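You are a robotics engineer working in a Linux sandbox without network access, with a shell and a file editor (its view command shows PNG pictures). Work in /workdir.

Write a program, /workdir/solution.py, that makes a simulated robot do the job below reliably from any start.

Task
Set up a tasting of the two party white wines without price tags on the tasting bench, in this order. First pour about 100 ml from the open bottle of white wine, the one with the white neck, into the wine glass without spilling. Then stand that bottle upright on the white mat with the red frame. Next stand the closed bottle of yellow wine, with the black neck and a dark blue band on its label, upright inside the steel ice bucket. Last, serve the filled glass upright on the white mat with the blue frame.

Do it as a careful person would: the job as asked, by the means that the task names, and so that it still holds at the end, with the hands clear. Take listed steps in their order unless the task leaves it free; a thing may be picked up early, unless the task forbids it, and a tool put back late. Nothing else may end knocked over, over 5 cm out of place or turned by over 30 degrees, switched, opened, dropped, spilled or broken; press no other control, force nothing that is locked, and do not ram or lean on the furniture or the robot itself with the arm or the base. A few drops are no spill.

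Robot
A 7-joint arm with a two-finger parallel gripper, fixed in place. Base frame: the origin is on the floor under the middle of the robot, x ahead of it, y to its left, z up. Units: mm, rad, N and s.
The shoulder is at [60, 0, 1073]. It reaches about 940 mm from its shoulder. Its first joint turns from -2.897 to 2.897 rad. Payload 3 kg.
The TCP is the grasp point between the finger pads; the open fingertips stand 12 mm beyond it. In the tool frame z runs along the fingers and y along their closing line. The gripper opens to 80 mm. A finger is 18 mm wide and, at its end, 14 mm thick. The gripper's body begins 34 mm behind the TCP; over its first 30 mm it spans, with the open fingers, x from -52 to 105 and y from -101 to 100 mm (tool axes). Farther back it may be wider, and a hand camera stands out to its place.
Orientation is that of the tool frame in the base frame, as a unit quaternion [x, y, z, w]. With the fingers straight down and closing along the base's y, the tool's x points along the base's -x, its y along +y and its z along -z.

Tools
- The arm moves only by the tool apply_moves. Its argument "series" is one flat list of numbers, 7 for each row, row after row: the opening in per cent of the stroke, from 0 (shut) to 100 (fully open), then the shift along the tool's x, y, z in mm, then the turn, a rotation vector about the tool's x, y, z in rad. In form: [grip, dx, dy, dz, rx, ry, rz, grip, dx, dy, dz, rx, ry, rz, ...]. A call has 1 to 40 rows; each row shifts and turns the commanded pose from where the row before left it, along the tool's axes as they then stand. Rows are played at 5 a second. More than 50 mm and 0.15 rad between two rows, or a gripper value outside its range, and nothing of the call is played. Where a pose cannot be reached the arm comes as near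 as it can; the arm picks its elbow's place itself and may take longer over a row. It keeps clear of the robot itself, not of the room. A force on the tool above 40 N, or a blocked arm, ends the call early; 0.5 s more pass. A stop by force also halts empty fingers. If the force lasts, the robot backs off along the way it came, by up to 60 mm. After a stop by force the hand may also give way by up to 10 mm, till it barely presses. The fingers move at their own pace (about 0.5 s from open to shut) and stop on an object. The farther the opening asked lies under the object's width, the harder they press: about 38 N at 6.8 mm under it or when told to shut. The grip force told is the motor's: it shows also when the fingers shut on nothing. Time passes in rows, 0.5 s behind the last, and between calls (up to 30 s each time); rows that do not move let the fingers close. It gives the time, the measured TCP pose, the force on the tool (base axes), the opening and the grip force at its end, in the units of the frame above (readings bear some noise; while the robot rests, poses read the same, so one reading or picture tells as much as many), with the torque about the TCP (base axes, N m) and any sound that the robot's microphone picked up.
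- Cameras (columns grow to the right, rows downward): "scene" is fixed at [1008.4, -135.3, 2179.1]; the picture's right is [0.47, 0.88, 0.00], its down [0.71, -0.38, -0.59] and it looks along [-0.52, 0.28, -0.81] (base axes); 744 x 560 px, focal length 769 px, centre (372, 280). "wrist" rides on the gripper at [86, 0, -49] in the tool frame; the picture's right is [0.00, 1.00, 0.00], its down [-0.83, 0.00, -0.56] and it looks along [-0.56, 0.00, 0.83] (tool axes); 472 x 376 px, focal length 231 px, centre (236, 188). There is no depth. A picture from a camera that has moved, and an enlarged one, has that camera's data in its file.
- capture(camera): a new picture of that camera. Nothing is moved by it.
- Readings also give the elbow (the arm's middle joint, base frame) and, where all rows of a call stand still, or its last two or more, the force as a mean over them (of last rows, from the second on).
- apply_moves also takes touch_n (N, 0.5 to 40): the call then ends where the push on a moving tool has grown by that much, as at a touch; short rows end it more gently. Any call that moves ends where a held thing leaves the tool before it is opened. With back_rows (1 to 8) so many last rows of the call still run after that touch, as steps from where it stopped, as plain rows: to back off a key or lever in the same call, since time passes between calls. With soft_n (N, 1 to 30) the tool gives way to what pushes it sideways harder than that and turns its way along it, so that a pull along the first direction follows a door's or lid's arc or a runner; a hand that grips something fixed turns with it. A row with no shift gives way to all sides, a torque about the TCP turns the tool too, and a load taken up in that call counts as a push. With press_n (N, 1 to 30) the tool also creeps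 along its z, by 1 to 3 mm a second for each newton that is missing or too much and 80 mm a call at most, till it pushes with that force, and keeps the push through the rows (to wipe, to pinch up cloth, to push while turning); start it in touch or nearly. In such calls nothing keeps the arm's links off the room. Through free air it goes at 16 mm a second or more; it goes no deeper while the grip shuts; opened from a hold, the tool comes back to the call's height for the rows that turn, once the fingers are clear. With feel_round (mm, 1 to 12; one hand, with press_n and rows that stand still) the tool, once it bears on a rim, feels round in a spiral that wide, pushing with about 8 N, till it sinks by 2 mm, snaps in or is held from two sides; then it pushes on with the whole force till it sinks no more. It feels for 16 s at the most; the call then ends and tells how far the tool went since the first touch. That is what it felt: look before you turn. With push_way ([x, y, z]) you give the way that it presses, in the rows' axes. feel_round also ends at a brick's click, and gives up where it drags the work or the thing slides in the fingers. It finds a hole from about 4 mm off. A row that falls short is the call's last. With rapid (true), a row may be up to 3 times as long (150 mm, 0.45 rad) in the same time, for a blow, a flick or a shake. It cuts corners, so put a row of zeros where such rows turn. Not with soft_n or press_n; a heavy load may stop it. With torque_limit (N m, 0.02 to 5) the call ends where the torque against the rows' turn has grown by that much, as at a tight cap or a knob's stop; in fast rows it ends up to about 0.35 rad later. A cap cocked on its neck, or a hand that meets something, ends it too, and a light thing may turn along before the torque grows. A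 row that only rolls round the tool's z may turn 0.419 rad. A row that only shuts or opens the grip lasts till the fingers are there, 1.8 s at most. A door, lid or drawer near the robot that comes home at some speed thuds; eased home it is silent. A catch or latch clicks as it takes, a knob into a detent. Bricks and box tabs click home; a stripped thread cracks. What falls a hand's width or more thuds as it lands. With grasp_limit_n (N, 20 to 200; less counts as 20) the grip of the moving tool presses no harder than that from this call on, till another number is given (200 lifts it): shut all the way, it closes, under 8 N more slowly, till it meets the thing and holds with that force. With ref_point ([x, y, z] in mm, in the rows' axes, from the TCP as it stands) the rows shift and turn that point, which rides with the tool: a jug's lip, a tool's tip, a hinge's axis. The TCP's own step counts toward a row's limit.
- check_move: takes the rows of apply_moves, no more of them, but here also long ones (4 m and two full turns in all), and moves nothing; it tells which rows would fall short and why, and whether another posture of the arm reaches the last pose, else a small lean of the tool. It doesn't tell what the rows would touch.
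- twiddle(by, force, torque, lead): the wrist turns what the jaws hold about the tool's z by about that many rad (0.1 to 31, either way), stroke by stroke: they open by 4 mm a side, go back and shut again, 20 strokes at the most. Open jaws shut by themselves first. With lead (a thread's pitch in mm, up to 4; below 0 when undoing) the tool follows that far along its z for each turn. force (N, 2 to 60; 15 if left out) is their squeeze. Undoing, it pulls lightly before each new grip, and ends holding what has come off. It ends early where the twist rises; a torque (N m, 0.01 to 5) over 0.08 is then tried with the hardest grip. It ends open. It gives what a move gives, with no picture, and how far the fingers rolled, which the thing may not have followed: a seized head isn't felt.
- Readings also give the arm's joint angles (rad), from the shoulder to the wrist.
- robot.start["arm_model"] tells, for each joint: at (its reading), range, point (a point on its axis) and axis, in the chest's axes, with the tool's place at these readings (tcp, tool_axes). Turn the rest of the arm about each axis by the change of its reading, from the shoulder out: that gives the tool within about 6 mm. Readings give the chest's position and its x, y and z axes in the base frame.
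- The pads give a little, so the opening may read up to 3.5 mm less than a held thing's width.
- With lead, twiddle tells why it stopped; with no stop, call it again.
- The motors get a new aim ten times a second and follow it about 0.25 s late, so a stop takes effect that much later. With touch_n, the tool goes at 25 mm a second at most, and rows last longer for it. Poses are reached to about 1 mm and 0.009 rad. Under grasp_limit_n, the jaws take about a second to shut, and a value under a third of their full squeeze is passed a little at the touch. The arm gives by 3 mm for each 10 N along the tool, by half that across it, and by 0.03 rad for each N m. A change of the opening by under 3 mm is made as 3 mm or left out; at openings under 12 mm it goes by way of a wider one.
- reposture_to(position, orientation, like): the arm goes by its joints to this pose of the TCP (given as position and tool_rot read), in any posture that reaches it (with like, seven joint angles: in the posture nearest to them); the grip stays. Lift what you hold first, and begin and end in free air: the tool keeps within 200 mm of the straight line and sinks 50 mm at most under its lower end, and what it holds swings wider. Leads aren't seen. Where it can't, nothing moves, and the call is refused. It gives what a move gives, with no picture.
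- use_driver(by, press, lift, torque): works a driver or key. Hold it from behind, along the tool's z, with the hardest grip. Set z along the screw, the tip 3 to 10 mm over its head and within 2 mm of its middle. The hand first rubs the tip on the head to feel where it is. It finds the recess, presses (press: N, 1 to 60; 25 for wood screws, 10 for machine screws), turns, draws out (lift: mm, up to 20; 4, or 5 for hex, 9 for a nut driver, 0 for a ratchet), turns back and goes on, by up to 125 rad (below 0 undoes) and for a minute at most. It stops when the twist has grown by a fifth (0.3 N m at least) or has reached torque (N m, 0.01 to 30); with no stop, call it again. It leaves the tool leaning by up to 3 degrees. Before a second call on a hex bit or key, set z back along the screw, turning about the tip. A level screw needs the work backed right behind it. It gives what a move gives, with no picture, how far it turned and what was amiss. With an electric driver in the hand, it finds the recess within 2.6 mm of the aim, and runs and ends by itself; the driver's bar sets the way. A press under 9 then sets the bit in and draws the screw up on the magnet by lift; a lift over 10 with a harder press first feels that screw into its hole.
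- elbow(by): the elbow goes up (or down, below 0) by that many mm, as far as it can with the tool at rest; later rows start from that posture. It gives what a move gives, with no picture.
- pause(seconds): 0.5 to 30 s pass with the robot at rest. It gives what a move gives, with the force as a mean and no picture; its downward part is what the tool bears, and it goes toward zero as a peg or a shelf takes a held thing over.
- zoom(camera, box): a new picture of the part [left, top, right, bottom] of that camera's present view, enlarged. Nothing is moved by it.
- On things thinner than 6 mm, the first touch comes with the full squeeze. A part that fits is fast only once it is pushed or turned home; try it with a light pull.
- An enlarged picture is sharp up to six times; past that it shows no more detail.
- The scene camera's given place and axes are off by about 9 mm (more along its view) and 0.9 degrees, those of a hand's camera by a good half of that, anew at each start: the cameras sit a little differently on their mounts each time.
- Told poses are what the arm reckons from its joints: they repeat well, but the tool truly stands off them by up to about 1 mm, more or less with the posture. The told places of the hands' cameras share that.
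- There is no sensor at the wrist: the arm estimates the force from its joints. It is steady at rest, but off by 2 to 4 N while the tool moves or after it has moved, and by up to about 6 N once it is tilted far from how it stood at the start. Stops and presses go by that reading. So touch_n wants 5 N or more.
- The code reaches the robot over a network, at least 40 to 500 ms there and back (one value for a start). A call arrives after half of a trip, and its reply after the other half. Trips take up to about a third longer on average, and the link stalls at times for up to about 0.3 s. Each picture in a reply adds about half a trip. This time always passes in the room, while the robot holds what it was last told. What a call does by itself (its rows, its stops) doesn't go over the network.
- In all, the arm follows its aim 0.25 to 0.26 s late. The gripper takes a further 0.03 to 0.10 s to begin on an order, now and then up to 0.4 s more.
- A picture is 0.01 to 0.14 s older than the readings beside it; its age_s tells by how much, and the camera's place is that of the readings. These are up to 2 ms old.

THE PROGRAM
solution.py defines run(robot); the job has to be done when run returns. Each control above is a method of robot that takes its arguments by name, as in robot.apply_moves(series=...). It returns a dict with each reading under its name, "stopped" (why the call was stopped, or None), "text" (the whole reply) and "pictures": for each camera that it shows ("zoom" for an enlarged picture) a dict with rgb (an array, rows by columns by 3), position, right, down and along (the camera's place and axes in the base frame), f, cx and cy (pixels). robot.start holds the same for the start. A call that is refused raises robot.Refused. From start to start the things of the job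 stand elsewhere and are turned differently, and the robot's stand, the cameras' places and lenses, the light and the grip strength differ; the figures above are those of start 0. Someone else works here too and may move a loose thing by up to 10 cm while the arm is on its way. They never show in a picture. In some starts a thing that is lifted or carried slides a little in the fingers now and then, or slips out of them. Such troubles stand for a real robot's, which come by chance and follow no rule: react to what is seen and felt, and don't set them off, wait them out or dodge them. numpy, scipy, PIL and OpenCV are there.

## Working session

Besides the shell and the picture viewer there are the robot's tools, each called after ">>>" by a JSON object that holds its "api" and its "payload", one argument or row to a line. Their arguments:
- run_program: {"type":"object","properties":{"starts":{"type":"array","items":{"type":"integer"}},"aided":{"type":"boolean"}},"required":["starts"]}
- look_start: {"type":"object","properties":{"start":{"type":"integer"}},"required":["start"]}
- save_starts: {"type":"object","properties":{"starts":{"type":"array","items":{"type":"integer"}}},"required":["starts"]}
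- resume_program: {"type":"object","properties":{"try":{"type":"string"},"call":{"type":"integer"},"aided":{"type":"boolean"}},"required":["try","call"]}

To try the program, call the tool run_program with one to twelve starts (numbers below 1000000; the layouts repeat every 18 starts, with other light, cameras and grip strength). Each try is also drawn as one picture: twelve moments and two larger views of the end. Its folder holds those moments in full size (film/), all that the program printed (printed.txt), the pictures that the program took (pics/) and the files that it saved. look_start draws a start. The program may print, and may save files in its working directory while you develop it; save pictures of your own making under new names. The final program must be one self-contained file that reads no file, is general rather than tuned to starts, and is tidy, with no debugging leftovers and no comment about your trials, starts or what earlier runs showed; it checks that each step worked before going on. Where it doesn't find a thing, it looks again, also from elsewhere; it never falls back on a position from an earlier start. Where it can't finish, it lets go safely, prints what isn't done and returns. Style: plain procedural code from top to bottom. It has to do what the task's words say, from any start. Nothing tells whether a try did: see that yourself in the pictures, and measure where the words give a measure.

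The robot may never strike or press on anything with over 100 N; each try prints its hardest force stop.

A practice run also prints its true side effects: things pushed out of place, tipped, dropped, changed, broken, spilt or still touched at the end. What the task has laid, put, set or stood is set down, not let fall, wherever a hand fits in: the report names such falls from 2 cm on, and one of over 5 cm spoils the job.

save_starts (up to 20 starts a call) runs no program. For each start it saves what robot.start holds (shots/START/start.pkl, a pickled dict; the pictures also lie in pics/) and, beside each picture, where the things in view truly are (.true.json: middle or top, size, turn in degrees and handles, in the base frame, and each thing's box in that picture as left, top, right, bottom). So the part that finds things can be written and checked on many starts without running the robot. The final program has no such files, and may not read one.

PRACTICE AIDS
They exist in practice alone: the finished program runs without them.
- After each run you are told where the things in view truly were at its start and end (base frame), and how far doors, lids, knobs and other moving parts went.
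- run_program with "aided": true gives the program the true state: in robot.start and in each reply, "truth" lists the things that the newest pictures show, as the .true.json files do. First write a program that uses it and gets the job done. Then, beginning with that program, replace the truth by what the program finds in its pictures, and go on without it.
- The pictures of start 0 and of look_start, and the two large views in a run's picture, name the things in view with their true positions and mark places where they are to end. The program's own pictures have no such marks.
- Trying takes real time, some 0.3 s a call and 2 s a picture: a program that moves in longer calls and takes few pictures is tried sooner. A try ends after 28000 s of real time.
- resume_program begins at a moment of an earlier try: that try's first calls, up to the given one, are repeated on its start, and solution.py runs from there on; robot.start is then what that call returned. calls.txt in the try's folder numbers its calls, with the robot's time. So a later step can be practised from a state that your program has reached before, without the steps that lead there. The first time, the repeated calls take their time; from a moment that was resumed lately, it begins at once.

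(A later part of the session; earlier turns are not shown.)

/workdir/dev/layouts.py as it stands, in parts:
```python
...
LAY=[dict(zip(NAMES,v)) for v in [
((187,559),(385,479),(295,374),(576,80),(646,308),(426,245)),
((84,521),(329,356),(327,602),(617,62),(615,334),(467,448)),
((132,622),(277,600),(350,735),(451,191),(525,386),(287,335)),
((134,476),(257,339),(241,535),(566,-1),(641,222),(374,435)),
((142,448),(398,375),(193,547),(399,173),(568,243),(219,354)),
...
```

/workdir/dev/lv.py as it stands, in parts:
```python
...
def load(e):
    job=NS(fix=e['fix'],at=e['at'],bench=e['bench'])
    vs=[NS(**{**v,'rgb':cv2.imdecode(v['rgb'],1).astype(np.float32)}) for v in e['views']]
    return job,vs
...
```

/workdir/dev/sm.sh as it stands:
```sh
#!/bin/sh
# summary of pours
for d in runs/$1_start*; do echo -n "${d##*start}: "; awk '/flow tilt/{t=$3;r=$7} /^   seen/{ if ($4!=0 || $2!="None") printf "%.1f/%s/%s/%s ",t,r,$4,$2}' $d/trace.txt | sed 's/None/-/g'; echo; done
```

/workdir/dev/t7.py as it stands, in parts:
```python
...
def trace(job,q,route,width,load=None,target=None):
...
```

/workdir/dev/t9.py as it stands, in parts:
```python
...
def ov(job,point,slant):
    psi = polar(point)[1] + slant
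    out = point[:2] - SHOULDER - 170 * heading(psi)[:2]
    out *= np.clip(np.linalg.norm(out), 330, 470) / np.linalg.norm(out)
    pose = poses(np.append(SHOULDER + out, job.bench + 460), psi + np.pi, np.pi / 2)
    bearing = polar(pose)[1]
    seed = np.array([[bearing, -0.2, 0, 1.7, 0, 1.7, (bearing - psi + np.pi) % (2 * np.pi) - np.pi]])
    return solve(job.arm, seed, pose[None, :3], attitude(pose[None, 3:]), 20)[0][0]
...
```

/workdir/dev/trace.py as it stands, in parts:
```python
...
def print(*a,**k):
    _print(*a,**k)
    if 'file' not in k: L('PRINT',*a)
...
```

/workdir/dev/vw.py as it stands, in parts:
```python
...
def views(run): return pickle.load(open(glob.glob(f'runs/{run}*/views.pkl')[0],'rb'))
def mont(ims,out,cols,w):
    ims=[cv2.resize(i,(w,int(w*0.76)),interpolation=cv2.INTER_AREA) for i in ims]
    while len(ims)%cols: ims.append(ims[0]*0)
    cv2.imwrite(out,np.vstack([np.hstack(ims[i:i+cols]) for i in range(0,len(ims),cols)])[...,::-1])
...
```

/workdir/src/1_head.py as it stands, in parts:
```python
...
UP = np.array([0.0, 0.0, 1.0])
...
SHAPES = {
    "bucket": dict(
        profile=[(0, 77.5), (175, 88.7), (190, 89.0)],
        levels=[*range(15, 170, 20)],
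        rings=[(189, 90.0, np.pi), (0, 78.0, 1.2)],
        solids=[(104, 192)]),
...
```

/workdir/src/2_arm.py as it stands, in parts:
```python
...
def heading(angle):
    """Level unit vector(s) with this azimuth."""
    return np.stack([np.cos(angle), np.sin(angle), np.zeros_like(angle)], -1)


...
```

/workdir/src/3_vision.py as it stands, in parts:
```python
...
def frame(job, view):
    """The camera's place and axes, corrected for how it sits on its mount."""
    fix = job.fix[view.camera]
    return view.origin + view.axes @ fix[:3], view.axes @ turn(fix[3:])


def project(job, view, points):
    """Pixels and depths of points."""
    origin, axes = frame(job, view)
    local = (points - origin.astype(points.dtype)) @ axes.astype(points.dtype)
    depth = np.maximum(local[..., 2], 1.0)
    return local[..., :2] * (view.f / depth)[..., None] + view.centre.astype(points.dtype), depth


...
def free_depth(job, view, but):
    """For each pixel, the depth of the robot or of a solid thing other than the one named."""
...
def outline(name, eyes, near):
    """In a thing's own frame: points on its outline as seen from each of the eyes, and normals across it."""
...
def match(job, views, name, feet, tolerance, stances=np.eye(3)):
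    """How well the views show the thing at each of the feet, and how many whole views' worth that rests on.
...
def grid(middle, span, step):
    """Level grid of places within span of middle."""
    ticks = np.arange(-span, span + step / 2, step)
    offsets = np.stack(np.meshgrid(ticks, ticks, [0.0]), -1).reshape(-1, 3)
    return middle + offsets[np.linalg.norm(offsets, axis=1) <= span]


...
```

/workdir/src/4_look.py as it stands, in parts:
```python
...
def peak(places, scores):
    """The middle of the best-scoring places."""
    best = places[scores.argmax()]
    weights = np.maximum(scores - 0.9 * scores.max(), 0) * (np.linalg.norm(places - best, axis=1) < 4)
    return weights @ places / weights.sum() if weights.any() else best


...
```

>>> {"api": "run_program", "payload": {
  "starts": [100,101,102,103,104,105,106,107,108,109,110,111],
  "aided": false
}}

```text
start 100: the program ran to its end; ended at 434 s after 355 calls; force stops 0; side effects: none; picture: runs/020_start100/film.png
truly, at the start (base frame, mm): white wine bottle middle [192.0, 542.0, 1076.0], turned -5.0 degrees; wine glass middle [410.0, 556.0, 1032.0], turned 39.0 degrees; beer mat middle [273.0, 648.0, 931.0], turned -131.0 degrees; white wine bottle middle [602.0, 141.0, 1078.0], turned 88.0 degrees; ice bucket top [639.0, 397.0, 934.0], turned 53.0 degrees; beer mat middle [391.0, 401.0, 931.0], turned 137.0 degrees
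truly, at the end (base frame, mm): white wine bottle middle [280.0, 648.0, 1078.0], turned 20.0 degrees; wine glass middle [390.0, 400.0, 1034.0], turned 56.0 degrees; beer mat middle [273.0, 648.0, 931.0], turned -131.0 degrees; white wine bottle middle [644.0, 395.0, 1082.0], turned 108.0 degrees; beer mat middle [391.0, 401.0, 931.0], turned 137.0 degrees
truly, parts that move: ice bucket handle turns from 93 (shut) to -93 (open) degrees: 93 at the start, 93 to 93 on the way, 93 at the end
Setback: the red mat is not where it was.
Done: about 102 ml poured, both bottles and the glass in their places.

start 101: the program ran to its end; ended at 309 s after 263 calls; force stops 0; side effects: none; picture: runs/020_start101/film.png
truly, at the start (base frame, mm): white wine bottle middle [604.0, 240.0, 1076.0], turned 114.0 degrees; wine glass middle [508.0, 131.0, 1032.0], turned 169.0 degrees; beer mat middle [705.0, 310.0, 931.0], turned -85.0 degrees; white wine bottle middle [496.0, -295.0, 1078.0], turned -14.0 degrees; beer mat middle [560.0, -49.0, 931.0], turned 75.0 degrees
truly, at the end (base frame, mm): white wine bottle middle [705.0, 310.0, 1078.0], turned 145.0 degrees; wine glass middle [560.0, -48.0, 1034.0], turned 162.0 degrees; beer mat middle [705.0, 310.0, 931.0], turned -85.0 degrees; white wine bottle middle [757.0, -195.0, 1082.0], turned 21.0 degrees; beer mat middle [560.0, -49.0, 931.0], turned 75.0 degrees
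truly, parts that move: ice bucket handle turns from 93 (shut) to -93 (open) degrees: 93 at the start, 93 to 93 on the way, 93 at the end; kitchen scale tare button slides from 0 (shut) to 2 (open) mm: -0 at the start, -0 to -0 on the way, -0 at the end
Done: about 97 ml poured, both bottles and the glass in their places.

start 102: the program ran to its end; ended at 326 s after 258 calls; force stops 0; side effects: none; picture: runs/020_start102/film.png
truly, at the start (base frame, mm): white wine bottle middle [124.0, 539.0, 1076.0], turned -63.0 degrees; wine glass middle [223.0, 440.0, 1032.0], turned 14.0 degrees; beer mat middle [254.0, 682.0, 931.0], turned 73.0 degrees; white wine bottle middle [507.0, 103.0, 1078.0], turned -147.0 degrees; ice bucket top [588.0, 378.0, 934.0], turned 48.0 degrees; beer mat middle [293.0, 349.0, 931.0], turned -59.0 degrees
truly, at the end (base frame, mm): white wine bottle middle [254.0, 683.0, 1078.0], turned -50.0 degrees; wine glass middle [293.0, 350.0, 1034.0], turned -6.0 degrees; beer mat middle [254.0, 682.0, 931.0], turned 73.0 degrees; white wine bottle middle [589.0, 377.0, 1082.0], turned -95.0 degrees; beer mat middle [293.0, 349.0, 931.0], turned -59.0 degrees
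truly, parts that move: ice bucket handle turns from 93 (shut) to -93 (open) degrees: 93 at the start, 93 to 93 on the way, 93 at the end
Done: about 97 ml poured, both bottles and the glass in their places.

start 103: the program ran to its end; ended at 326 s after 273 calls; force stops 0; side effects: none; picture: runs/020_start103/film.png
truly, at the start (base frame, mm): white wine bottle middle [81.0, 571.0, 1076.0], turned 25.0 degrees; wine glass middle [426.0, 493.0, 1032.0], turned -76.0 degrees; beer mat middle [352.0, 636.0, 931.0], turned 51.0 degrees; white wine bottle middle [607.0, 91.0, 1078.0], turned -8.0 degrees; beer mat middle [378.0, 280.0, 931.0], turned -41.0 degrees
truly, at the end (base frame, mm): white wine bottle middle [353.0, 637.0, 1078.0], turned 41.0 degrees; wine glass middle [377.0, 284.0, 1034.0], turned -153.0 degrees; beer mat middle [352.0, 636.0, 931.0], turned 51.0 degrees; white wine bottle middle [572.0, 322.0, 1082.0], turned -3.0 degrees; beer mat middle [378.0, 280.0, 931.0], turned -41.0 degrees
truly, parts that move: ice bucket handle turns from 93 (shut) to -93 (open) degrees: 93 at the start, 93 to 93 on the way, 93 at the end; kitchen scale tare button slides from 0 (shut) to 2 (open) mm: -0 at the start, -0 to -0 on the way, -0 at the end
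Done: about 101 ml poured, both bottles and the glass in their places.

start 104: the program ran to its end; ended at 689 s after 561 calls; force stops 0; side effects: none; picture: runs/020_start104/film.png
truly, at the start (base frame, mm): white wine bottle middle [115.0, 593.0, 1076.0], turned 80.0 degrees; wine glass middle [188.0, 482.0, 1032.0], turned -15.0 degrees; beer mat middle [296.0, 716.0, 931.0], turned -154.0 degrees; white wine bottle middle [563.0, 194.0, 1078.0], turned -97.0 degrees; beer mat middle [401.0, 486.0, 931.0], turned 120.0 degrees
truly, at the end (base frame, mm): white wine bottle middle [294.0, 717.0, 1078.0], turned 84.0 degrees; wine glass middle [401.0, 487.0, 1034.0], turned -5.0 degrees; beer mat middle [296.0, 716.0, 931.0], turned -154.0 degrees; white wine bottle middle [609.0, 428.0, 1082.0], turned -74.0 degrees; beer mat middle [401.0, 486.0, 931.0], turned 120.0 degrees
truly, parts that move: ice bucket handle turns from 93 (shut) to -93 (open) degrees: 93 at the start, 93 to 93 on the way, 93 at the end; kitchen scale tare button slides from 0 (shut) to 2 (open) mm: -0 at the start, -0 to -0 on the way, -0 at the end
Setback: things keep moving.
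Done: about 101 ml poured, both bottles and the glass in their places.

start 105: the program ran to its end; ended at 363 s after 262 calls; force stops 0; side effects: none; picture: runs/020_start105/film.png
truly, at the start (base frame, mm): white wine bottle middle [154.0, 560.0, 1076.0], turned 0.0 degrees; wine glass middle [252.0, 477.0, 1032.0], turned -3.0 degrees; beer mat middle [308.0, 607.0, 931.0], turned -40.0 degrees; white wine bottle middle [442.0, 179.0, 1078.0], turned -40.0 degrees; ice bucket top [630.0, 390.0, 934.0], turned 45.0 degrees; beer mat middle [320.0, 336.0, 931.0], turned 145.0 degrees
truly, at the end (base frame, mm): white wine bottle middle [309.0, 607.0, 1078.0], turned -22.0 degrees; wine glass middle [318.0, 337.0, 1034.0], turned -34.0 degrees; beer mat middle [308.0, 607.0, 931.0], turned -40.0 degrees; white wine bottle middle [632.0, 388.0, 1082.0], turned 2.0 degrees; beer mat middle [320.0, 336.0, 931.0], turned 145.0 degrees
truly, parts that move: ice bucket handle turns from 93 (shut) to -93 (open) degrees: 93 at the start, 93 to 93 on the way, 93 at the end; kitchen scale tare button slides from 0 (shut) to 2 (open) mm: -0 at the start, -0 to -0 on the way, -0 at the end
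Done: about 111 ml poured, both bottles and the glass in their places.

start 106: the program ran to its end; ended at 290 s after 274 calls; force stops 0; side effects: none; picture: runs/020_start106/film.png
truly, at the start (base frame, mm): white wine bottle middle [112.0, 608.0, 1076.0], turned -93.0 degrees; wine glass middle [246.0, 512.0, 1032.0], turned -35.0 degrees; beer mat middle [250.0, 720.0, 931.0], turned -30.0 degrees; white wine bottle middle [494.0, 242.0, 1078.0], turned 116.0 degrees; beer mat middle [356.0, 296.0, 931.0], turned 33.0 degrees
truly, at the end (base frame, mm): white wine bottle middle [249.0, 718.0, 1078.0], turned -93.0 degrees; wine glass middle [356.0, 295.0, 1034.0], turned -93.0 degrees; beer mat middle [250.0, 720.0, 931.0], turned -30.0 degrees; white wine bottle middle [609.0, 403.0, 1082.0], turned 131.0 degrees; beer mat middle [356.0, 296.0, 931.0], turned 33.0 degrees
truly, parts that move: ice bucket handle turns from 93 (shut) to -93 (open) degrees: 93 at the start, 93 to 93 on the way, 93 at the end; kitchen scale tare button slides from 0 (shut) to 2 (open) mm: -0 at the start, -0 to -0 on the way, -0 at the end
Done: about 99 ml poured, both bottles and the glass in their places.

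start 107: the program ran to its end; ended at 348 s after 302 calls; force stops 0; side effects: none; picture: runs/020_start107/film.png
truly, at the start (base frame, mm): white wine bottle middle [176.0, 715.0, 1076.0], turned -177.0 degrees; wine glass middle [147.0, 533.0, 1032.0], turned -51.0 degrees; beer mat middle [299.0, 670.0, 931.0], turned -43.0 degrees; white wine bottle middle [339.0, 218.0, 1078.0], turned -96.0 degrees; ice bucket top [491.0, 372.0, 934.0], turned 135.0 degrees; beer mat middle [215.0, 393.0, 931.0], turned -89.0 degrees
truly, at the end (base frame, mm): white wine bottle middle [301.0, 673.0, 1078.0], turned 175.0 degrees; wine glass middle [215.0, 394.0, 1034.0], turned -78.0 degrees; beer mat middle [299.0, 670.0, 931.0], turned -43.0 degrees; white wine bottle middle [495.0, 371.0, 1082.0], turned -77.0 degrees; beer mat middle [215.0, 393.0, 931.0], turned -89.0 degrees
truly, parts that move: ice bucket handle turns from 93 (shut) to -93 (open) degrees: 93 at the start, 93 to 93 on the way, 93 at the end; kitchen scale tare button slides from 0 (shut) to 2 (open) mm: -0 at the start, -0 to -0 on the way, -0 at the end
Done: about 98 ml poured, both bottles and the glass in their places.

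start 108: the program ran to its end; ended at 329 s after 289 calls; force stops 0; side effects: none; picture: runs/020_start108/film.png
truly, at the start (base frame, mm): white wine bottle middle [187.0, 559.0, 1076.0], turned 136.0 degrees; wine glass middle [385.0, 479.0, 1032.0], turned -102.0 degrees; beer mat middle [295.0, 374.0, 931.0], turned 57.0 degrees; white wine bottle middle [576.0, 80.0, 1078.0], turned -79.0 degrees; ice bucket top [646.0, 308.0, 934.0], turned 132.0 degrees; beer mat middle [426.0, 245.0, 931.0], turned -83.0 degrees
truly, at the end (base frame, mm): white wine bottle middle [296.0, 376.0, 1078.0], turned 118.0 degrees; wine glass middle [425.0, 245.0, 1034.0], turned -102.0 degrees; beer mat middle [295.0, 374.0, 931.0], turned 57.0 degrees; white wine bottle middle [649.0, 309.0, 1082.0], turned -38.0 degrees; beer mat middle [426.0, 245.0, 931.0], turned -83.0 degrees
truly, parts that move: ice bucket handle turns from 93 (shut) to -93 (open) degrees: 93 at the start, 93 to 93 on the way, 93 at the end
Done: about 103 ml poured, both bottles and the glass in their places.

start 109: the program ran to its end; ended at 288 s after 256 calls; force stops 0; side effects: none; picture: runs/020_start109/film.png
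truly, at the start (base frame, mm): white wine bottle middle [84.0, 521.0, 1076.0], turned 136.0 degrees; wine glass middle [329.0, 356.0, 1032.0], turned -169.0 degrees; beer mat middle [327.0, 602.0, 931.0], turned 15.0 degrees; white wine bottle middle [617.0, 62.0, 1078.0], turned -71.0 degrees; ice bucket top [615.0, 334.0, 934.0], turned 126.0 degrees; beer mat middle [467.0, 448.0, 931.0], turned 146.0 degrees
truly, at the end (base frame, mm): white wine bottle middle [326.0, 600.0, 1078.0], turned 159.0 degrees; wine glass middle [466.0, 445.0, 1034.0], turned -129.0 degrees; beer mat middle [327.0, 602.0, 931.0], turned 15.0 degrees; white wine bottle middle [620.0, 334.0, 1082.0], turned -31.0 degrees; beer mat middle [467.0, 448.0, 931.0], turned 146.0 degrees; ice bucket handle middle [667.0, 370.0, 1097.0], turned to 93.0 degrees (shut 93.0, open -93.0)
truly, parts that move: ice bucket handle turns from 93 (shut) to -93 (open) degrees: 93 at the start, 93 to 93 on the way, 93 at the end; kitchen scale tare button slides from 0 (shut) to 2 (open) mm: -0 at the start, -0 to -0 on the way, -0 at the end
Done: about 96 ml poured, both bottles and the glass in their places.

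start 110: the program ran to its end; ended at 368 s after 343 calls; force stops 0; side effects: none; picture: runs/020_start110/film.png
truly, at the start (base frame, mm): white wine bottle middle [132.0, 622.0, 1076.0], turned -115.0 degrees; wine glass middle [277.0, 600.0, 1032.0], turned -26.0 degrees; beer mat middle [350.0, 735.0, 931.0], turned 43.0 degrees; white wine bottle middle [451.0, 191.0, 1078.0], turned -165.0 degrees; beer mat middle [287.0, 335.0, 931.0], turned 127.0 degrees
truly, at the end (base frame, mm): white wine bottle middle [350.0, 735.0, 1078.0], turned -106.0 degrees; wine glass middle [288.0, 335.0, 1034.0], turned -86.0 degrees; beer mat middle [350.0, 735.0, 931.0], turned 43.0 degrees; white wine bottle middle [522.0, 390.0, 1082.0], turned -136.0 degrees; beer mat middle [287.0, 335.0, 931.0], turned 127.0 degrees; ice bucket handle middle [577.0, 350.0, 1097.0], turned to 93.0 degrees (shut 93.0, open -93.0)
truly, parts that move: ice bucket handle turns from 93 (shut) to -93 (open) degrees: 93 at the start, 93 to 93 on the way, 93 at the end; kitchen scale tare button slides from 0 (shut) to 2 (open) mm: -0 at the start, -0 to -0 on the way, -0 at the end
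Done: about 100 ml poured, both bottles and the glass in their places.

start 111: the program ran to its end; ended at 361 s after 306 calls; force stops 0; side effects: none; picture: runs/020_start111/film.png
truly, at the start (base frame, mm): white wine bottle middle [134.0, 476.0, 1076.0], turned -7.0 degrees; wine glass middle [257.0, 339.0, 1032.0], turned 30.0 degrees; beer mat middle [241.0, 535.0, 931.0], turned 20.0 degrees; white wine bottle middle [566.0, -1.0, 1078.0], turned 155.0 degrees; beer mat middle [374.0, 435.0, 931.0], turned 35.0 degrees
truly, at the end (base frame, mm): white wine bottle middle [243.0, 535.0, 1078.0], turned -8.0 degrees; wine glass middle [374.0, 435.0, 1034.0], turned -1.0 degrees; beer mat middle [241.0, 535.0, 931.0], turned 20.0 degrees; white wine bottle middle [641.0, 220.0, 1082.0], turned 168.0 degrees; beer mat middle [374.0, 435.0, 931.0], turned 35.0 degrees
truly, parts that move: ice bucket handle turns from 93 (shut) to -93 (open) degrees: 93 at the start, 93 to 93 on the way, 93 at the end; kitchen scale tare button slides from 0 (shut) to 2 (open) mm: -0 at the start, -0 to -0 on the way, -0 at the end
Setback: the glass is not where it was.
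Done: about 109 ml poured, both bottles and the glass in their places.
```

```bash
cd /workdir; dev/sm.sh 020; for s in 100 111; do echo == $s; grep -v "^#" runs/020_start$s/trace.txt | grep -B9 -A1 Setback | cut -c1-140; done; echo == 104; grep -v "^#" runs/020_start104/trace.txt | grep -B42 -A1 Setback | grep -v -E "bucket|closed" | cut -c1-120; python dev/lv.py 020_start{100..111} >/dev/null
```

```text
100: -80.7/1.55/0.0/8.0 -81.9/3.65/31.4/27.4 -83.0/7.37/74.6/78.0 -83.0/7.37/78.0/84.0 -83.0/7.37/78.0/88.4 -83.0/1.52/85.7/90.6 -83.0/1.52/90.6/95.0 -83.0/1.52/90.6/95.0 -83.1/-0.30/88.5/95.0 -83.1/-0.30/95.0/99.4 -83.2/1.69/99.4/99.4 
101: 83.0/3.52/22.9/30.0 84.0/6.36/67.5/58.6 84.0/6.36/58.6/68.0 84.0/6.36/58.6/72.0 84.4/2.91/74.6/76.0 84.4/2.91/76.0/84.0 84.4/2.91/76.0/92.8 84.7/4.54/92.8/90.6 
102: 81.9/0.33/0.0/8.0 83.0/2.49/23.7/19.6 84.0/6.24/58.9/56.8 84.0/6.24/56.8/70.0 84.0/6.24/56.8/76.0 84.4/4.53/83.6/90.6 
103: -84.0/0.86/0.0/8.0 -85.0/5.85/42.5/42.8 -85.8/5.74/77.2/80.0 -85.8/5.74/80.0/86.2 -85.8/5.74/80.0/90.6 -85.8/3.98/98.3/95.0 
104: 81.9/0.76/0.0/8.0 83.0/2.87/28.4/30.0 84.0/6.68/78.8/78.0 84.0/6.68/78.0/88.4 84.0/6.68/78.0/88.4 84.0/0.80/82.7/92.8 84.0/0.80/92.8/95.0 84.0/0.80/92.8/97.2 84.1/0.88/97.2/99.4 
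105: 80.7/-0.09/0.0/8.0 81.9/1.72/20.2/10.7 83.0/6.02/53.4/55.0 83.0/6.02/55.0/60.4 83.0/6.02/55.0/64.0 83.5/1.32/64.0/70.0 83.5/1.32/70.0/86.2 83.5/1.32/70.0/99.4 84.0/6.00/99.4/101.6 
106: 83.0/3.97/23.5/18.3 84.0/6.91/56.3/58.6 84.0/6.91/58.6/66.0 84.0/6.91/58.6/70.0 84.0/6.91/58.6/70.0 84.3/0.95/64.5/74.0 84.3/0.95/74.0/82.0 84.3/0.95/74.0/86.2 84.3/0.95/74.0/90.6 84.8/2.94/92.3/95.0 
107: 75.0/2.86/17.2/8.0 77.5/3.96/31.0/28.7 79.3/4.53/55.0/53.2 79.3/4.53/53.2/64.0 79.3/4.53/53.2/70.0 79.3/4.53/53.2/72.0 80.2/1.65/64.5/74.0 80.2/1.65/74.0/84.0 80.2/1.65/74.0/90.6 80.2/1.65/74.0/90.6 80.7/2.18/88.6/95.0 
108: -81.9/0.88/0.0/8.0 -83.0/5.63/36.7/24.8 -84.0/7.50/63.1/62.2 -84.0/7.50/62.2/72.0 -84.0/7.50/62.2/76.0 -84.0/7.50/62.2/80.0 -84.2/1.63/71.1/80.0 -84.2/1.63/80.0/92.8 -84.5/6.74/92.8/92.8 
109: 81.9/4.62/31.4/18.3 83.0/6.89/56.9/44.4 83.6/1.83/54.7/72.0 83.6/1.83/72.0/82.0 83.6/1.83/72.0/90.6 84.1/5.17/90.6/88.4 
110: -80.7/5.78/39.3/27.4 -81.9/8.47/74.9/64.0 -81.9/8.47/64.0/70.0 -81.9/8.47/64.0/72.0 -81.9/8.47/64.0/74.0 -81.9/1.22/70.7/74.0 -81.9/1.22/74.0/78.0 -81.9/1.22/74.0/80.0 -81.9/1.22/74.0/80.0 -82.4/1.03/80.6/88.4 -82.4/1.03/88.4/92.8 -82.4/1.03/88.4/92.8 -82.4/1.03/88.4/97.2 -82.6/1.73/97.2/97.2 
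111: 83.0/0.83/0.0/8.0 84.0/1.34/16.3/14.3 85.0/4.62/43.0/51.4 85.0/4.62/51.4/74.0 85.0/4.62/51.4/90.6 85.7/9.33/90.6/95.0 
== 100
   seen 95.0 weighed 88.5 call 134
   seen 99.4 weighed 95.0 call 137
   flow tilt -83.21 poured 95.0 rate 1.69 t 149.7
   seen 99.4 weighed 99.4 call 138
>> bring ['open bottle', 'red mat'] call 141
>> put ['red mat'] call 141
   judge red mat call 143 s 0.26 [273.8 645.  930. ] err 
   judge red mat call 145 s 0.27 [272.8 646.  930. ] err 
   RECHECK red mat False
PRINT Setback: the red mat is not where it was.
>> free_hand [] call 145
== 111
   choose closed bottle bucket total 1.4 rel -45 spot None
>> pick ['bucket'] call 185
   judge bucket call 189 sw 0.66 [641.3 220.9 930.2] err 
   judge closed bottle call 191 sw 0.84 [565.2  -0.3 930.2] err 
   judge glass call 192 s 0.31 [325.5 256.5 930.2] err 
   judge glass call 194 s 0.40 [330.6 129.9 930.2] err 
   judge glass call 195 s 0.37 [395.4 188.8 930.2] err 
   judge glass call 196 s 0.40 [311.7 147.9 930.2] err 
   RECHECK glass False
PRINT Setback: the glass is not where it was.
>> free_hand [] call 196
== 104
   judge glass call 289 s 0.43 [168.6 528.  929.9] err 
   load open bottle True [-275.2    0.   102. ] lean 0.0 mid [-137.6    0.    51.7] true None call 290
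   judge red mat call 292 s 0.78 [296.8 716.5 929.9] err 
   judge glass call 296 s 0.50 [162.2 533.7 929.9] err 
   judge red mat call 299 s 0.79 [296.8 716.5 929.9] err 
   judge glass call 307 s 0.43 [168.8 529.1 929.9] err 
   load open bottle True [-273.4    0.   101.3] lean 0.0 mid [-135.7    0.    51. ] true None call 308
   judge red mat call 310 s 0.79 [296.8 716.5 929.9] err 
   judge glass call 318 s 0.46 [168.5 525.8 929.9] err 
   load open bottle True [-275.2    0.   102. ] lean 0.0 mid [-137.6    0.    51.7] true None call 319
   judge red mat call 321 s 0.79 [296.8 716.5 929.9] err 
   judge glass call 329 s 0.45 [168.5 526.8 929.9] err 
   load open bottle True [-273.4   -0.    99.8] lean 0.0 mid [-135.7    0.    49.5] true None call 330
   judge red mat call 332 s 0.78 [296.8 716.5 929.9] err 
   judge glass call 336 s 0.49 [162.  533.9 929.9] err 
PRINT Setback: things keep moving.
>> free_hand [] call 337
```

View /workdir/pics/a.png

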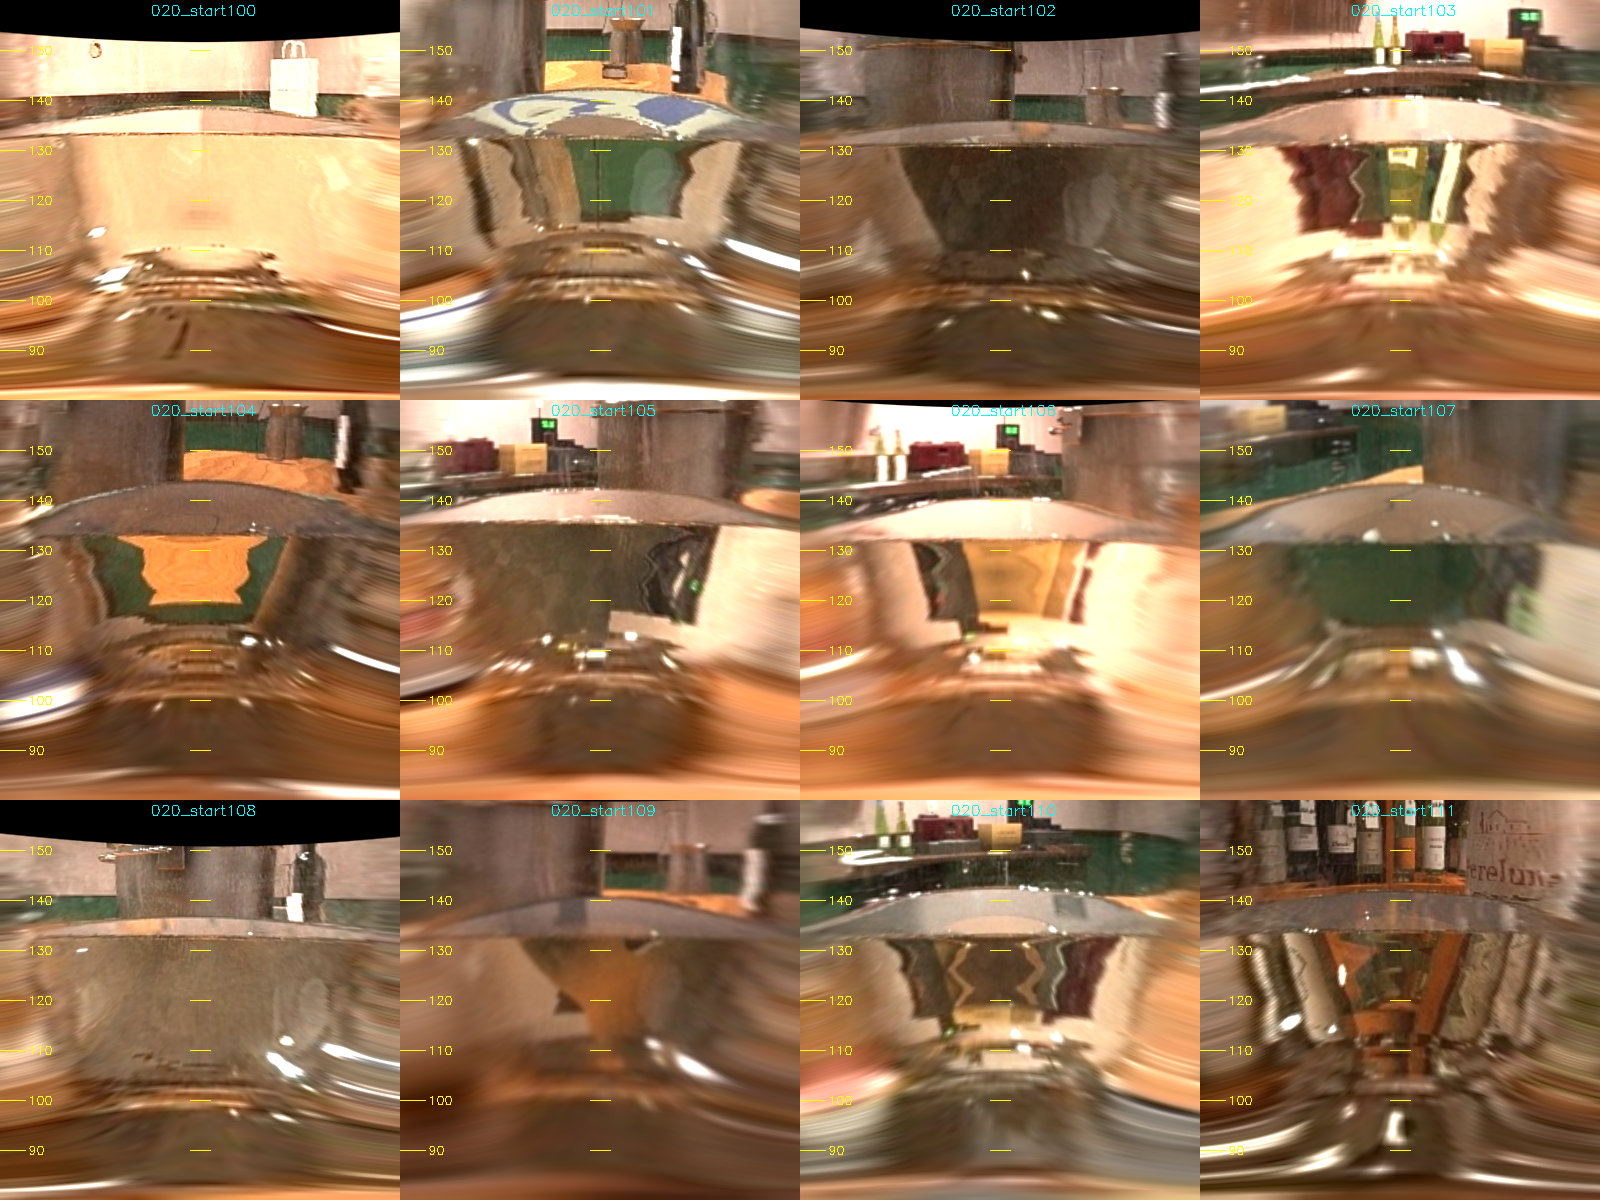

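```bash
cd /workdir && cat > dev/mv.sh <<'E'
#!/bin/sh
# jumps in judged places
for d in runs/$1_start*; do echo "== ${d##*start}"; grep -v "^#" $d/trace.txt | tr -d '[]' | awk '/^>>/{st=$0} /judge/{n=$2; o=0; if($3!="call"){n=$2" "$3;o=1}; sc=$(6+o); x=$(7+o); y=$(8+o); if(sc!="None"&&sc>0.42&&y!=""){ if(n in X){d=sqrt((x-X[n])^2+(y-Y[n])^2); if(d>4&&st!~/find_again/) printf "  %s call %s %s %s d=%.0f (%s,%s) in %s\n",n,$(4+o),$(5+o),sc,d,x,y,st}; X[n]=x;Y[n]=y}}' | head -${2:-6}; done
E
chmod +x dev/mv.sh; dev/mv.sh 020; grep -E "judge glass|^>>|PRINT" runs/020_start111/trace.txt | cut -c1-80 | head -60
```

```text
== 100
  glass call 295 None 412.2 d=402 (553.5,930.) in >> put 'bucket' call 284
  glass call 320 sw 0.84 d=403 (410.3,553.8) in >> pick 'blue mat' call 313
== 101
== 102
  glass call 202 None 224.5 d=536 (439.5,930.1) in >> put 'bucket' call 187
  glass call 228 sw 0.92 d=536 (222.7,440.3) in >> pick 'blue mat' call 220
== 103
== 104
  glass call 64 s 0.43 d=60 (161.5,534.8) in >> pour  call 55
  glass call 70 None 189.2 d=509 (482.1,929.9) in >> pour  call 55
  glass call 71 None 139.2 d=100 (382.1,929.9) in >> pour  call 55
  glass call 71 None 99.2 d=55 (437.1,929.9) in >> pour  call 55
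  glass call 71 None 94.2 d=30 (467.1,929.9) in >> pour  call 55
  glass call 77 s 0.85 d=526 (189.5,483.1) in >> pour  call 55
== 105
  glass call 207 None 254.7 d=504 (478.3,930.) in >> put 'bucket' call 190
  glass call 210 None 249.7 d=85 (563.3,930.) in >> put 'bucket' call 190
  glass call 232 sw 0.84 d=548 (252.,478.7) in >> pick 'blue mat' call 224
== 106
  glass call 217 None 250.8 d=493 (511.2,930.) in >> put 'bucket' call 205
  glass call 243 sw 0.79 d=495 (246.9,511.) in >> pick 'blue mat' call 235
== 107
== 108
  closed bottle call 41 sw 0.79 d=4 (575.6,81.6) in >> pick 'red mat' call 29
  closed bottle call 52 sw 0.70 d=4 (572.,79.) in >> pick 'red mat' call 29
== 109
== 110
  closed bottle call 161 s 0.45 d=100 (485.6,286.4) in >> put  call 156
  closed bottle call 163 s 0.45 d=64 (430.6,319.1) in >> put  call 156
  closed bottle call 174 w 0.45 d=42 (468.1,299.7) in >> put  call 156
  closed bottle call 180 s 0.91 d=108 (451.6,192.7) in >> put  call 156
  blue mat call 326 None 288.6 d=597 (335.,930.) in >> put 'blue mat' call 319
== 111
  glass call 184 s 0.50 d=107 (326.5,256.7) in >> pick 'bucket' call 174
  glass call 223 s 0.49 d=106 (325.4,257.2) in >> pick 'bucket' call 213
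  glass call 230 None 257.6 d=673 (339.,930.2) in >> pick 'bucket' call 213
  glass call 247 s 0.87 d=597 (257.9,338.7) in >> put 'bucket' call 237
>> survey [] call 0
   judge glass call 28 sw 0.84 [257.8 339.4 930.2] err 
>> pick ['red mat'] call 28
   judge glass call 42 sw 0.79 [256.9 340.5 930.2] err 
   judge glass call 53 sw 0.79 [258.9 338.5 930.2] err 
>> pour [] call 56
   judge glass call 60 s 0.88 [258.2 338.2 930.2] err 
   judge glass call 65 s 0.86 [258.1 338.1 930.2] err 
   judge glass call 70 s 0.84 [257.8 338.8 930.2] err 
>> bring ['open bottle', 'red mat'] call 142
>> put ['red mat'] call 142
   judge glass call 147 s 0.86 [258.  338.6 930.2] err 
   judge glass call 154 s 0.88 [258.2 338.5 930.2] err 
   judge glass call 160 s 0.85 [258.  338.6 930.2] err 
>> touch_down [] call 162
>> withdraw [] call 164
>> find_again ['open bottle'] call 168
>> bring ['closed bottle', 'bucket'] call 174
>> pick ['bucket'] call 174
   judge glass call 182 s None [257.3 326.7 930.2] err 
   judge glass call 184 s 0.50 [326.5 256.7 930.2] err 
>> pick ['bucket'] call 185
   judge glass call 192 s 0.31 [325.5 256.5 930.2] err 
   judge glass call 194 s 0.40 [330.6 129.9 930.2] err 
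   judge glass call 195 s 0.37 [395.4 188.8 930.2] err 
   judge glass call 196 s 0.40 [311.7 147.9 930.2] err 
PRINT Setback: the glass is not where it was.
>> free_hand [] call 196
>> find_again ['blue mat'] call 196
>> find_again ['bucket'] call 200
>> find_again ['closed bottle'] call 203
>> find_again ['glass'] call 206
   judge glass call 209 sw 0.14 [330.  265.1 930.2] err 
   judge glass call 213 sw 0.85 [257.6 339.  930.2] err 
>> bring ['closed bottle', 'bucket'] call 213
>> pick ['bucket'] call 213
   judge glass call 221 s None [251.5 335.4 930.2] err 
   judge glass call 223 s 0.49 [325.4 257.2 930.2] err 
   judge glass call 224 s None [176.1 332.  930.2] err 
   judge glass call 225 s 0.32 [312.  267.1 930.2] err 
   judge glass call 230  None [257.6 339.  930.2] err 
   judge glass call 232 s None [296.9 245.8 930.2] err 
   judge glass call 233 s None [135.8 391.6 930.2] err 
   judge glass call 234 s None [284.6 250.3 930.2] err 
>> put ['bucket'] call 237
   judge glass call 239  None [257.6 339.  930.2] err 
   judge glass call 241 s 0.28 [337.8 408.5 930.2] err 
   judge glass call 242 s None [249.5 409.  930.2] err 
   judge glass call 243 s 0.35 [297.7 456.2 930.2] err 
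   judge glass call 247 s 0.87 [257.9 338.7 930.2] err 
   judge glass call 252 s 0.88 [257.9 338.8 930.2] err 
>> touch_down [] call 254
>> withdraw [] call 256
>> find_again ['closed bottle'] call 260
>> bring ['glass', 'blue mat'] call 266
>> pick ['blue mat'] call 266
   judge glass call 274 sw 0.88 [257.5 337.7 930.2] err 
   judge glass call 279 sw 0.72 [257.8 339.1 930.2] err 
>> put ['blue mat'] call 282
>> touch_down [] call 294
```

```bash
cd /workdir && cat > dev/ov.py <<'E'
# overlay: ov.py run:call ...
import sys; sys.path.insert(0,'dev'); from lv import *
ims=[]
for a in sys.argv[1:]:
    run,call=a.split(':')
    for e in views(run):
        if e['n']==int(call) and e['views']:
            job,vs=load(e)
            for v in vs:
                im=v.rgb.copy(); n=e['name']
                fd=free_depth(job,v,n); d=project(job,v,e['foot'][None,None]+100*UP)[1][0,0]; im[fd<d]*=[1,.6,1]
                im=np.clip(im,0,255).astype(np.uint8)
                if n in SHAPES:
                    P,_=outline(n,(frame(job,v)[0]-e['foot'])[None],False); P=P+e['foot']
                else: P=e['foot']+heading(np.arange(16)*np.pi/8)[None]*45
                for p in project(job,v,P)[0][0]: cv2.circle(im,tuple(int(x) for x in p),2,(0,255,255),-1)
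                cv2.putText(im,a[9:]+' '+n,(5,25),0,.8,(255,255,0),2); ims.append(im)
mont(ims,'pics/a.png',3,520)
E
python dev/ov.py 020_start111:182 020_start111:184 020_start104:64 020_start110:161 020_start110:174 020_start100:143;  grep -E "judge glass|^>>|PRINT" runs/020_start104/trace.txt | cut -c1-70 | sed -n '6,16p;22,34p'; grep -E "judge closed|^>>|PRINT" runs/020_start110/trace.txt | cut -c1-70 | sed -n '9,22p'
```

```text
>> pour [] call 55
   judge glass call 61 s None [187.8 485.5 929.9] err 
   judge glass call 63 s 0.35 [250.8 552.7 929.9] err 
   judge glass call 64 s 0.43 [161.5 534.8 929.9] err 
   judge glass call 65 s 0.33 [234.1 570.3 929.9] err 
   judge glass call 70  None [189.2 482.1 929.9] err 
   judge glass call 71  None [139.2 382.1 929.9] err 
   judge glass call 71  None [ 99.2 437.1 929.9] err 
   judge glass call 71  None [ 94.2 467.1 929.9] err 
   judge glass call 77 s 0.85 [189.5 483.1 929.9] err 
>> park [] call 149
   judge glass call 159 s None [190.7 482.1 929.9] err 
   judge glass call 161 s 0.44 [163.3 533.6 929.9] err 
   judge glass call 162 s 0.36 [246.  558.2 929.9] err 
   judge glass call 163 s 0.33 [231.1 572.7 929.9] err 
   judge glass call 170 sw 0.84 [188.4 483.6 929.9] err 
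>> touch_down [] call 172
>> withdraw [] call 174
>> find_again ['open bottle'] call 178
>> bring ['open bottle', 'red mat'] call 182
>> pick ['red mat'] call 182
   judge glass call 195 sw 0.89 [188.3 483.  929.9] err 
   judge glass call 206 sw 0.74 [188.6 482.6 929.9] err 
>> put ['red mat'] call 209
   judge closed bottle call 64 w None [476.4 167.3 930. ] err 
   judge closed bottle call 65 w None [453.3 189.7 930. ] err 
   judge closed bottle call 70 s None [450.6 194.5 930. ] err 
   judge closed bottle call 72 s 0.42 [479.2 292.9 930. ] err 
   judge closed bottle call 73 s 0.41 [464.9 305.9 930. ] err 
   judge closed bottle call 74 s 0.40 [430.9 318.5 930. ] err 
   judge closed bottle call 79 s 0.92 [451.6 192.8 930. ] err 
>> park [] call 156
>> put [] call 156
   judge closed bottle call 159 s None [451.3 194.3 930. ] err 
   judge closed bottle call 161 s 0.45 [485.6 286.4 930. ] err 
   judge closed bottle call 162 s 0.40 [464.7 305.2 930. ] err 
   judge closed bottle call 163 s 0.45 [430.6 319.1 930. ] err 
   judge closed bottle call 169 w None [454.4 189.9 930. ] err 
```

View /workdir/pics/a.png

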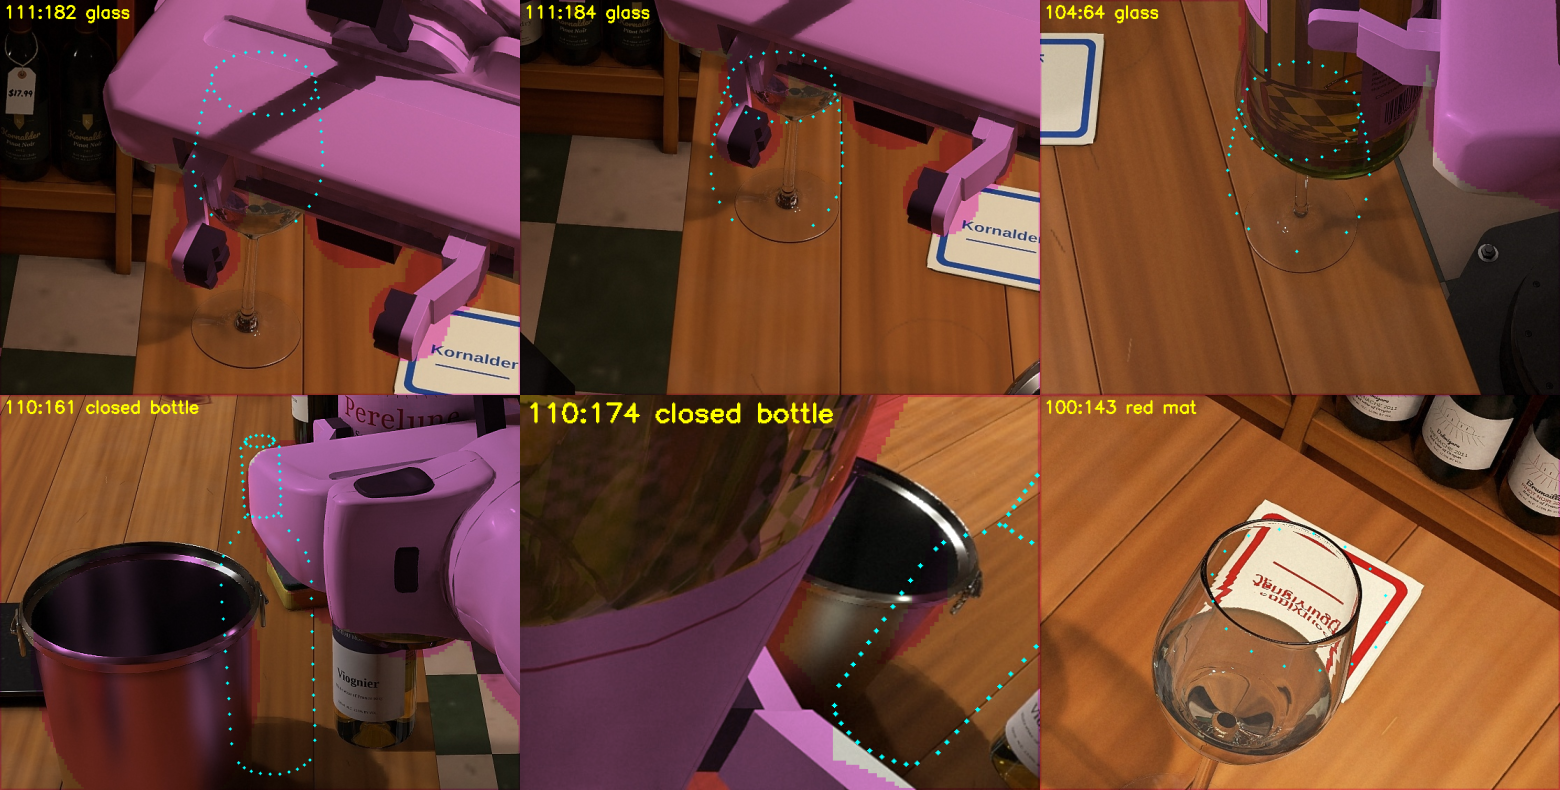

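```bash
cd /workdir && cat > dev/st.py <<'E'
import sys; sys.path.insert(0,'dev'); from lv import *
exec(open('dev/layouts.py').read())
out=[]
for d in sorted(sum([glob.glob(f'runs/{a}_start*') for a in sys.argv[2:]],[])):
    run=d[5:]; k=int(run.split('start')[1])%18; taken=set()
    for e in views(run):
        n=e['name']
        if e['load']: taken.add(e['load']['name'])
        if e['reach']!=20 or not e['views'] or n not in SHAPES or n in taken or (n=='bucket' and 'closed bottle' in taken and not e['load']): continue
        job,vs=load(e); job.poured=0; foot=e['foot']
        for span, step, tolerance in ((10, 2, 1.5), (3, 0.5, 0.5)):
            feet = grid(foot, span, step); total, seen = match(job, vs, n, feet, tolerance); scores = total / np.maximum(seen, 0.5); foot = peak(feet, scores)
        out.append((run,e['n'],n,''.join(v.camera[0] for v in vs),scores.max(),seen[scores.argmax()],seen.mean(),np.linalg.norm(foot[:2]-LAY[k][n])))
pickle.dump(out,open(sys.argv[1],'wb'))
E
export OMP_NUM_THREADS=1; (python dev/st.py /tmp/st1.pkl 020 & python dev/st.py /tmp/st2.pkl 019 018; wait); python - <<'E'
import pickle,numpy as np
o=pickle.load(open('/tmp/st1.pkl','rb'))+pickle.load(open('/tmp/st2.pkl','rb'))
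for n in ('open bottle','closed bottle','glass','bucket'):
    T=[x for x in o if x[2]==n and x[6]>.4 and x[7]<8]; F=[x for x in o if x[2]==n and x[6]>.4 and x[7]>=8]
    print(n,len(T),'true q',np.quantile([x[4] for x in T],[0,.01,.05,.2,.5]).round(2),'false',len(F),sorted([(round(x[4],2),round(x[5],2),x[3],round(x[7])) for x in F])[::-1][:7])
    print('   low true',sorted([(round(x[4],2),round(x[5],2),x[3],round(x[7])) for x in T])[:6])
    print('   big err',sorted([(round(x[7],1),round(x[4],2),round(x[5],2),x[3]) for x in T])[::-1][:6])
E
```

```text
open bottle 96 true q [0.49 0.51 0.62 0.74 0.81] false 0 []
   low true [(np.float64(0.49), np.float64(1.46), 'sw', 1), (np.float64(0.51), np.float64(2.0), 'sw', 0), (np.float64(0.56), np.float64(1.72), 'sw', 3), (np.float64(0.56), np.float64(1.76), 'sw', 1), (np.float64(0.57), np.float64(1.39), 'sw', 1), (np.float64(0.64), np.float64(1.34), 'sw', 1)]
   big err [(np.float64(3.8), np.float64(0.86), np.float64(2.0), 'sw'), (np.float64(3.7), np.float64(0.64), np.float64(1.43), 'sw'), (np.float64(3.3), np.float64(0.71), np.float64(2.0), 'sw'), (np.float64(2.7), np.float64(0.8), np.float64(1.73), 'sw'), (np.float64(2.7), np.float64(0.76), np.float64(1.81), 'sw'), (np.float64(2.6), np.float64(0.83), np.float64(2.0), 'sw')]
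closed bottle 373 true q [0.44 0.66 0.76 0.82 0.87] false 14 [(np.float64(0.46), np.float64(0.51), 's', 102), (np.float64(0.45), np.float64(0.46), 's', 130), (np.float64(0.44), np.float64(0.49), 'w', 111), (np.float64(0.41), np.float64(0.5), 's', 106), (np.float64(0.39), np.float64(0.51), 's', 113), (np.float64(0.39), np.float64(0.42), 's', 126), (np.float64(0.38), np.float64(0.47), 's', 116)]
   low true [(np.float64(0.44), np.float64(0.53), 'sw', 3), (np.float64(0.49), np.float64(1.62), 'sw', 3), (np.float64(0.59), np.float64(1.95), 'sw', 4), (np.float64(0.65), np.float64(1.59), 'sw', 1), (np.float64(0.67), np.float64(1.42), 'sw', 3), (np.float64(0.69), np.float64(1.5), 'sw', 2)]
   big err [(np.float64(6.3), np.float64(0.79), np.float64(0.95), 's'), (np.float64(5.7), np.float64(0.79), np.float64(0.95), 's'), (np.float64(5.6), np.float64(0.77), np.float64(0.95), 's'), (np.float64(4.9), np.float64(0.86), np.float64(1.88), 'sw'), (np.float64(4.4), np.float64(0.91), np.float64(0.88), 's'), (np.float64(4.4), np.float64(0.91), np.float64(0.88), 's')]
glass 490 true q [0.49 0.6  0.68 0.77 0.85] false 61 [(np.float64(0.5), np.float64(0.52), 's', 58), (np.float64(0.5), np.float64(0.46), 's', 108), (np.float64(0.49), np.float64(0.52), 's', 58), (np.float64(0.49), np.float64(0.52), 's', 58), (np.float64(0.48), np.float64(0.46), 's', 107), (np.float64(0.47), np.float64(0.7), 's', 52), (np.float64(0.46), np.float64(0.96), 's', 48)]
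   low true [(np.float64(0.49), np.float64(0.48), 's', 1), (np.float64(0.52), np.float64(0.41), 's', 5), (np.float64(0.53), np.float64(1.64), 'sw', 4), (np.float64(0.55), np.float64(1.46), 'sw', 1), (np.float64(0.59), np.float64(1.59), 'sw', 2), (np.float64(0.6), np.float64(1.84), 'sw', 3)]
   big err [(np.float64(5.1), np.float64(0.77), np.float64(1.0), 's'), (np.float64(5.0), np.float64(0.76), np.float64(1.0), 's'), (np.float64(5.0), np.float64(0.76), np.float64(1.0), 's'), (np.float64(5.0), np.float64(0.75), np.float64(0.67), 's'), (np.float64(4.9), np.float64(0.76), np.float64(1.0), 's'), (np.float64(4.9), np.float64(0.76), np.float64(1.0), 's')]
bucket 439 true q [0.43 0.51 0.54 0.57 0.62] false 27 [(np.float64(0.71), np.float64(2.0), 'sw', 16), (np.float64(0.69), np.float64(1.3), 'sw', 16), (np.float64(0.68), np.float64(1.48), 'sw', 17), (np.float64(0.68), np.float64(1.42), 'sw', 17), (np.float64(0.68), np.float64(1.42), 'sw', 17), (np.float64(0.68), np.float64(1.2), 'sw', 17), (np.float64(0.68), np.float64(1.0), 's', 16)]
   low true [(np.float64(0.43), np.float64(1.58), 'sw', 2), (np.float64(0.47), np.float64(2.0), 'sw', 3), (np.float64(0.49), np.float64(1.59), 'sw', 4), (np.float64(0.49), np.float64(2.0), 'sw', 2), (np.float64(0.51), np.float64(0.9), 's', 4), (np.float64(0.51), np.float64(1.32), 'sw', 4)]
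   big err [(np.float64(5.8), np.float64(0.63), np.float64(0.68), 'sw'), (np.float64(5.7), np.float64(0.6), np.float64(2.0), 'sw'), (np.float64(5.6), np.float64(0.67), np.float64(1.0), 's'), (np.float64(5.6), np.float64(0.67), np.float64(1.0), 's'), (np.float64(5.4), np.float64(0.69), np.float64(1.0), 'sw'), (np.float64(5.4), np.float64(0.68), np.float64(1.0), 's')]
```

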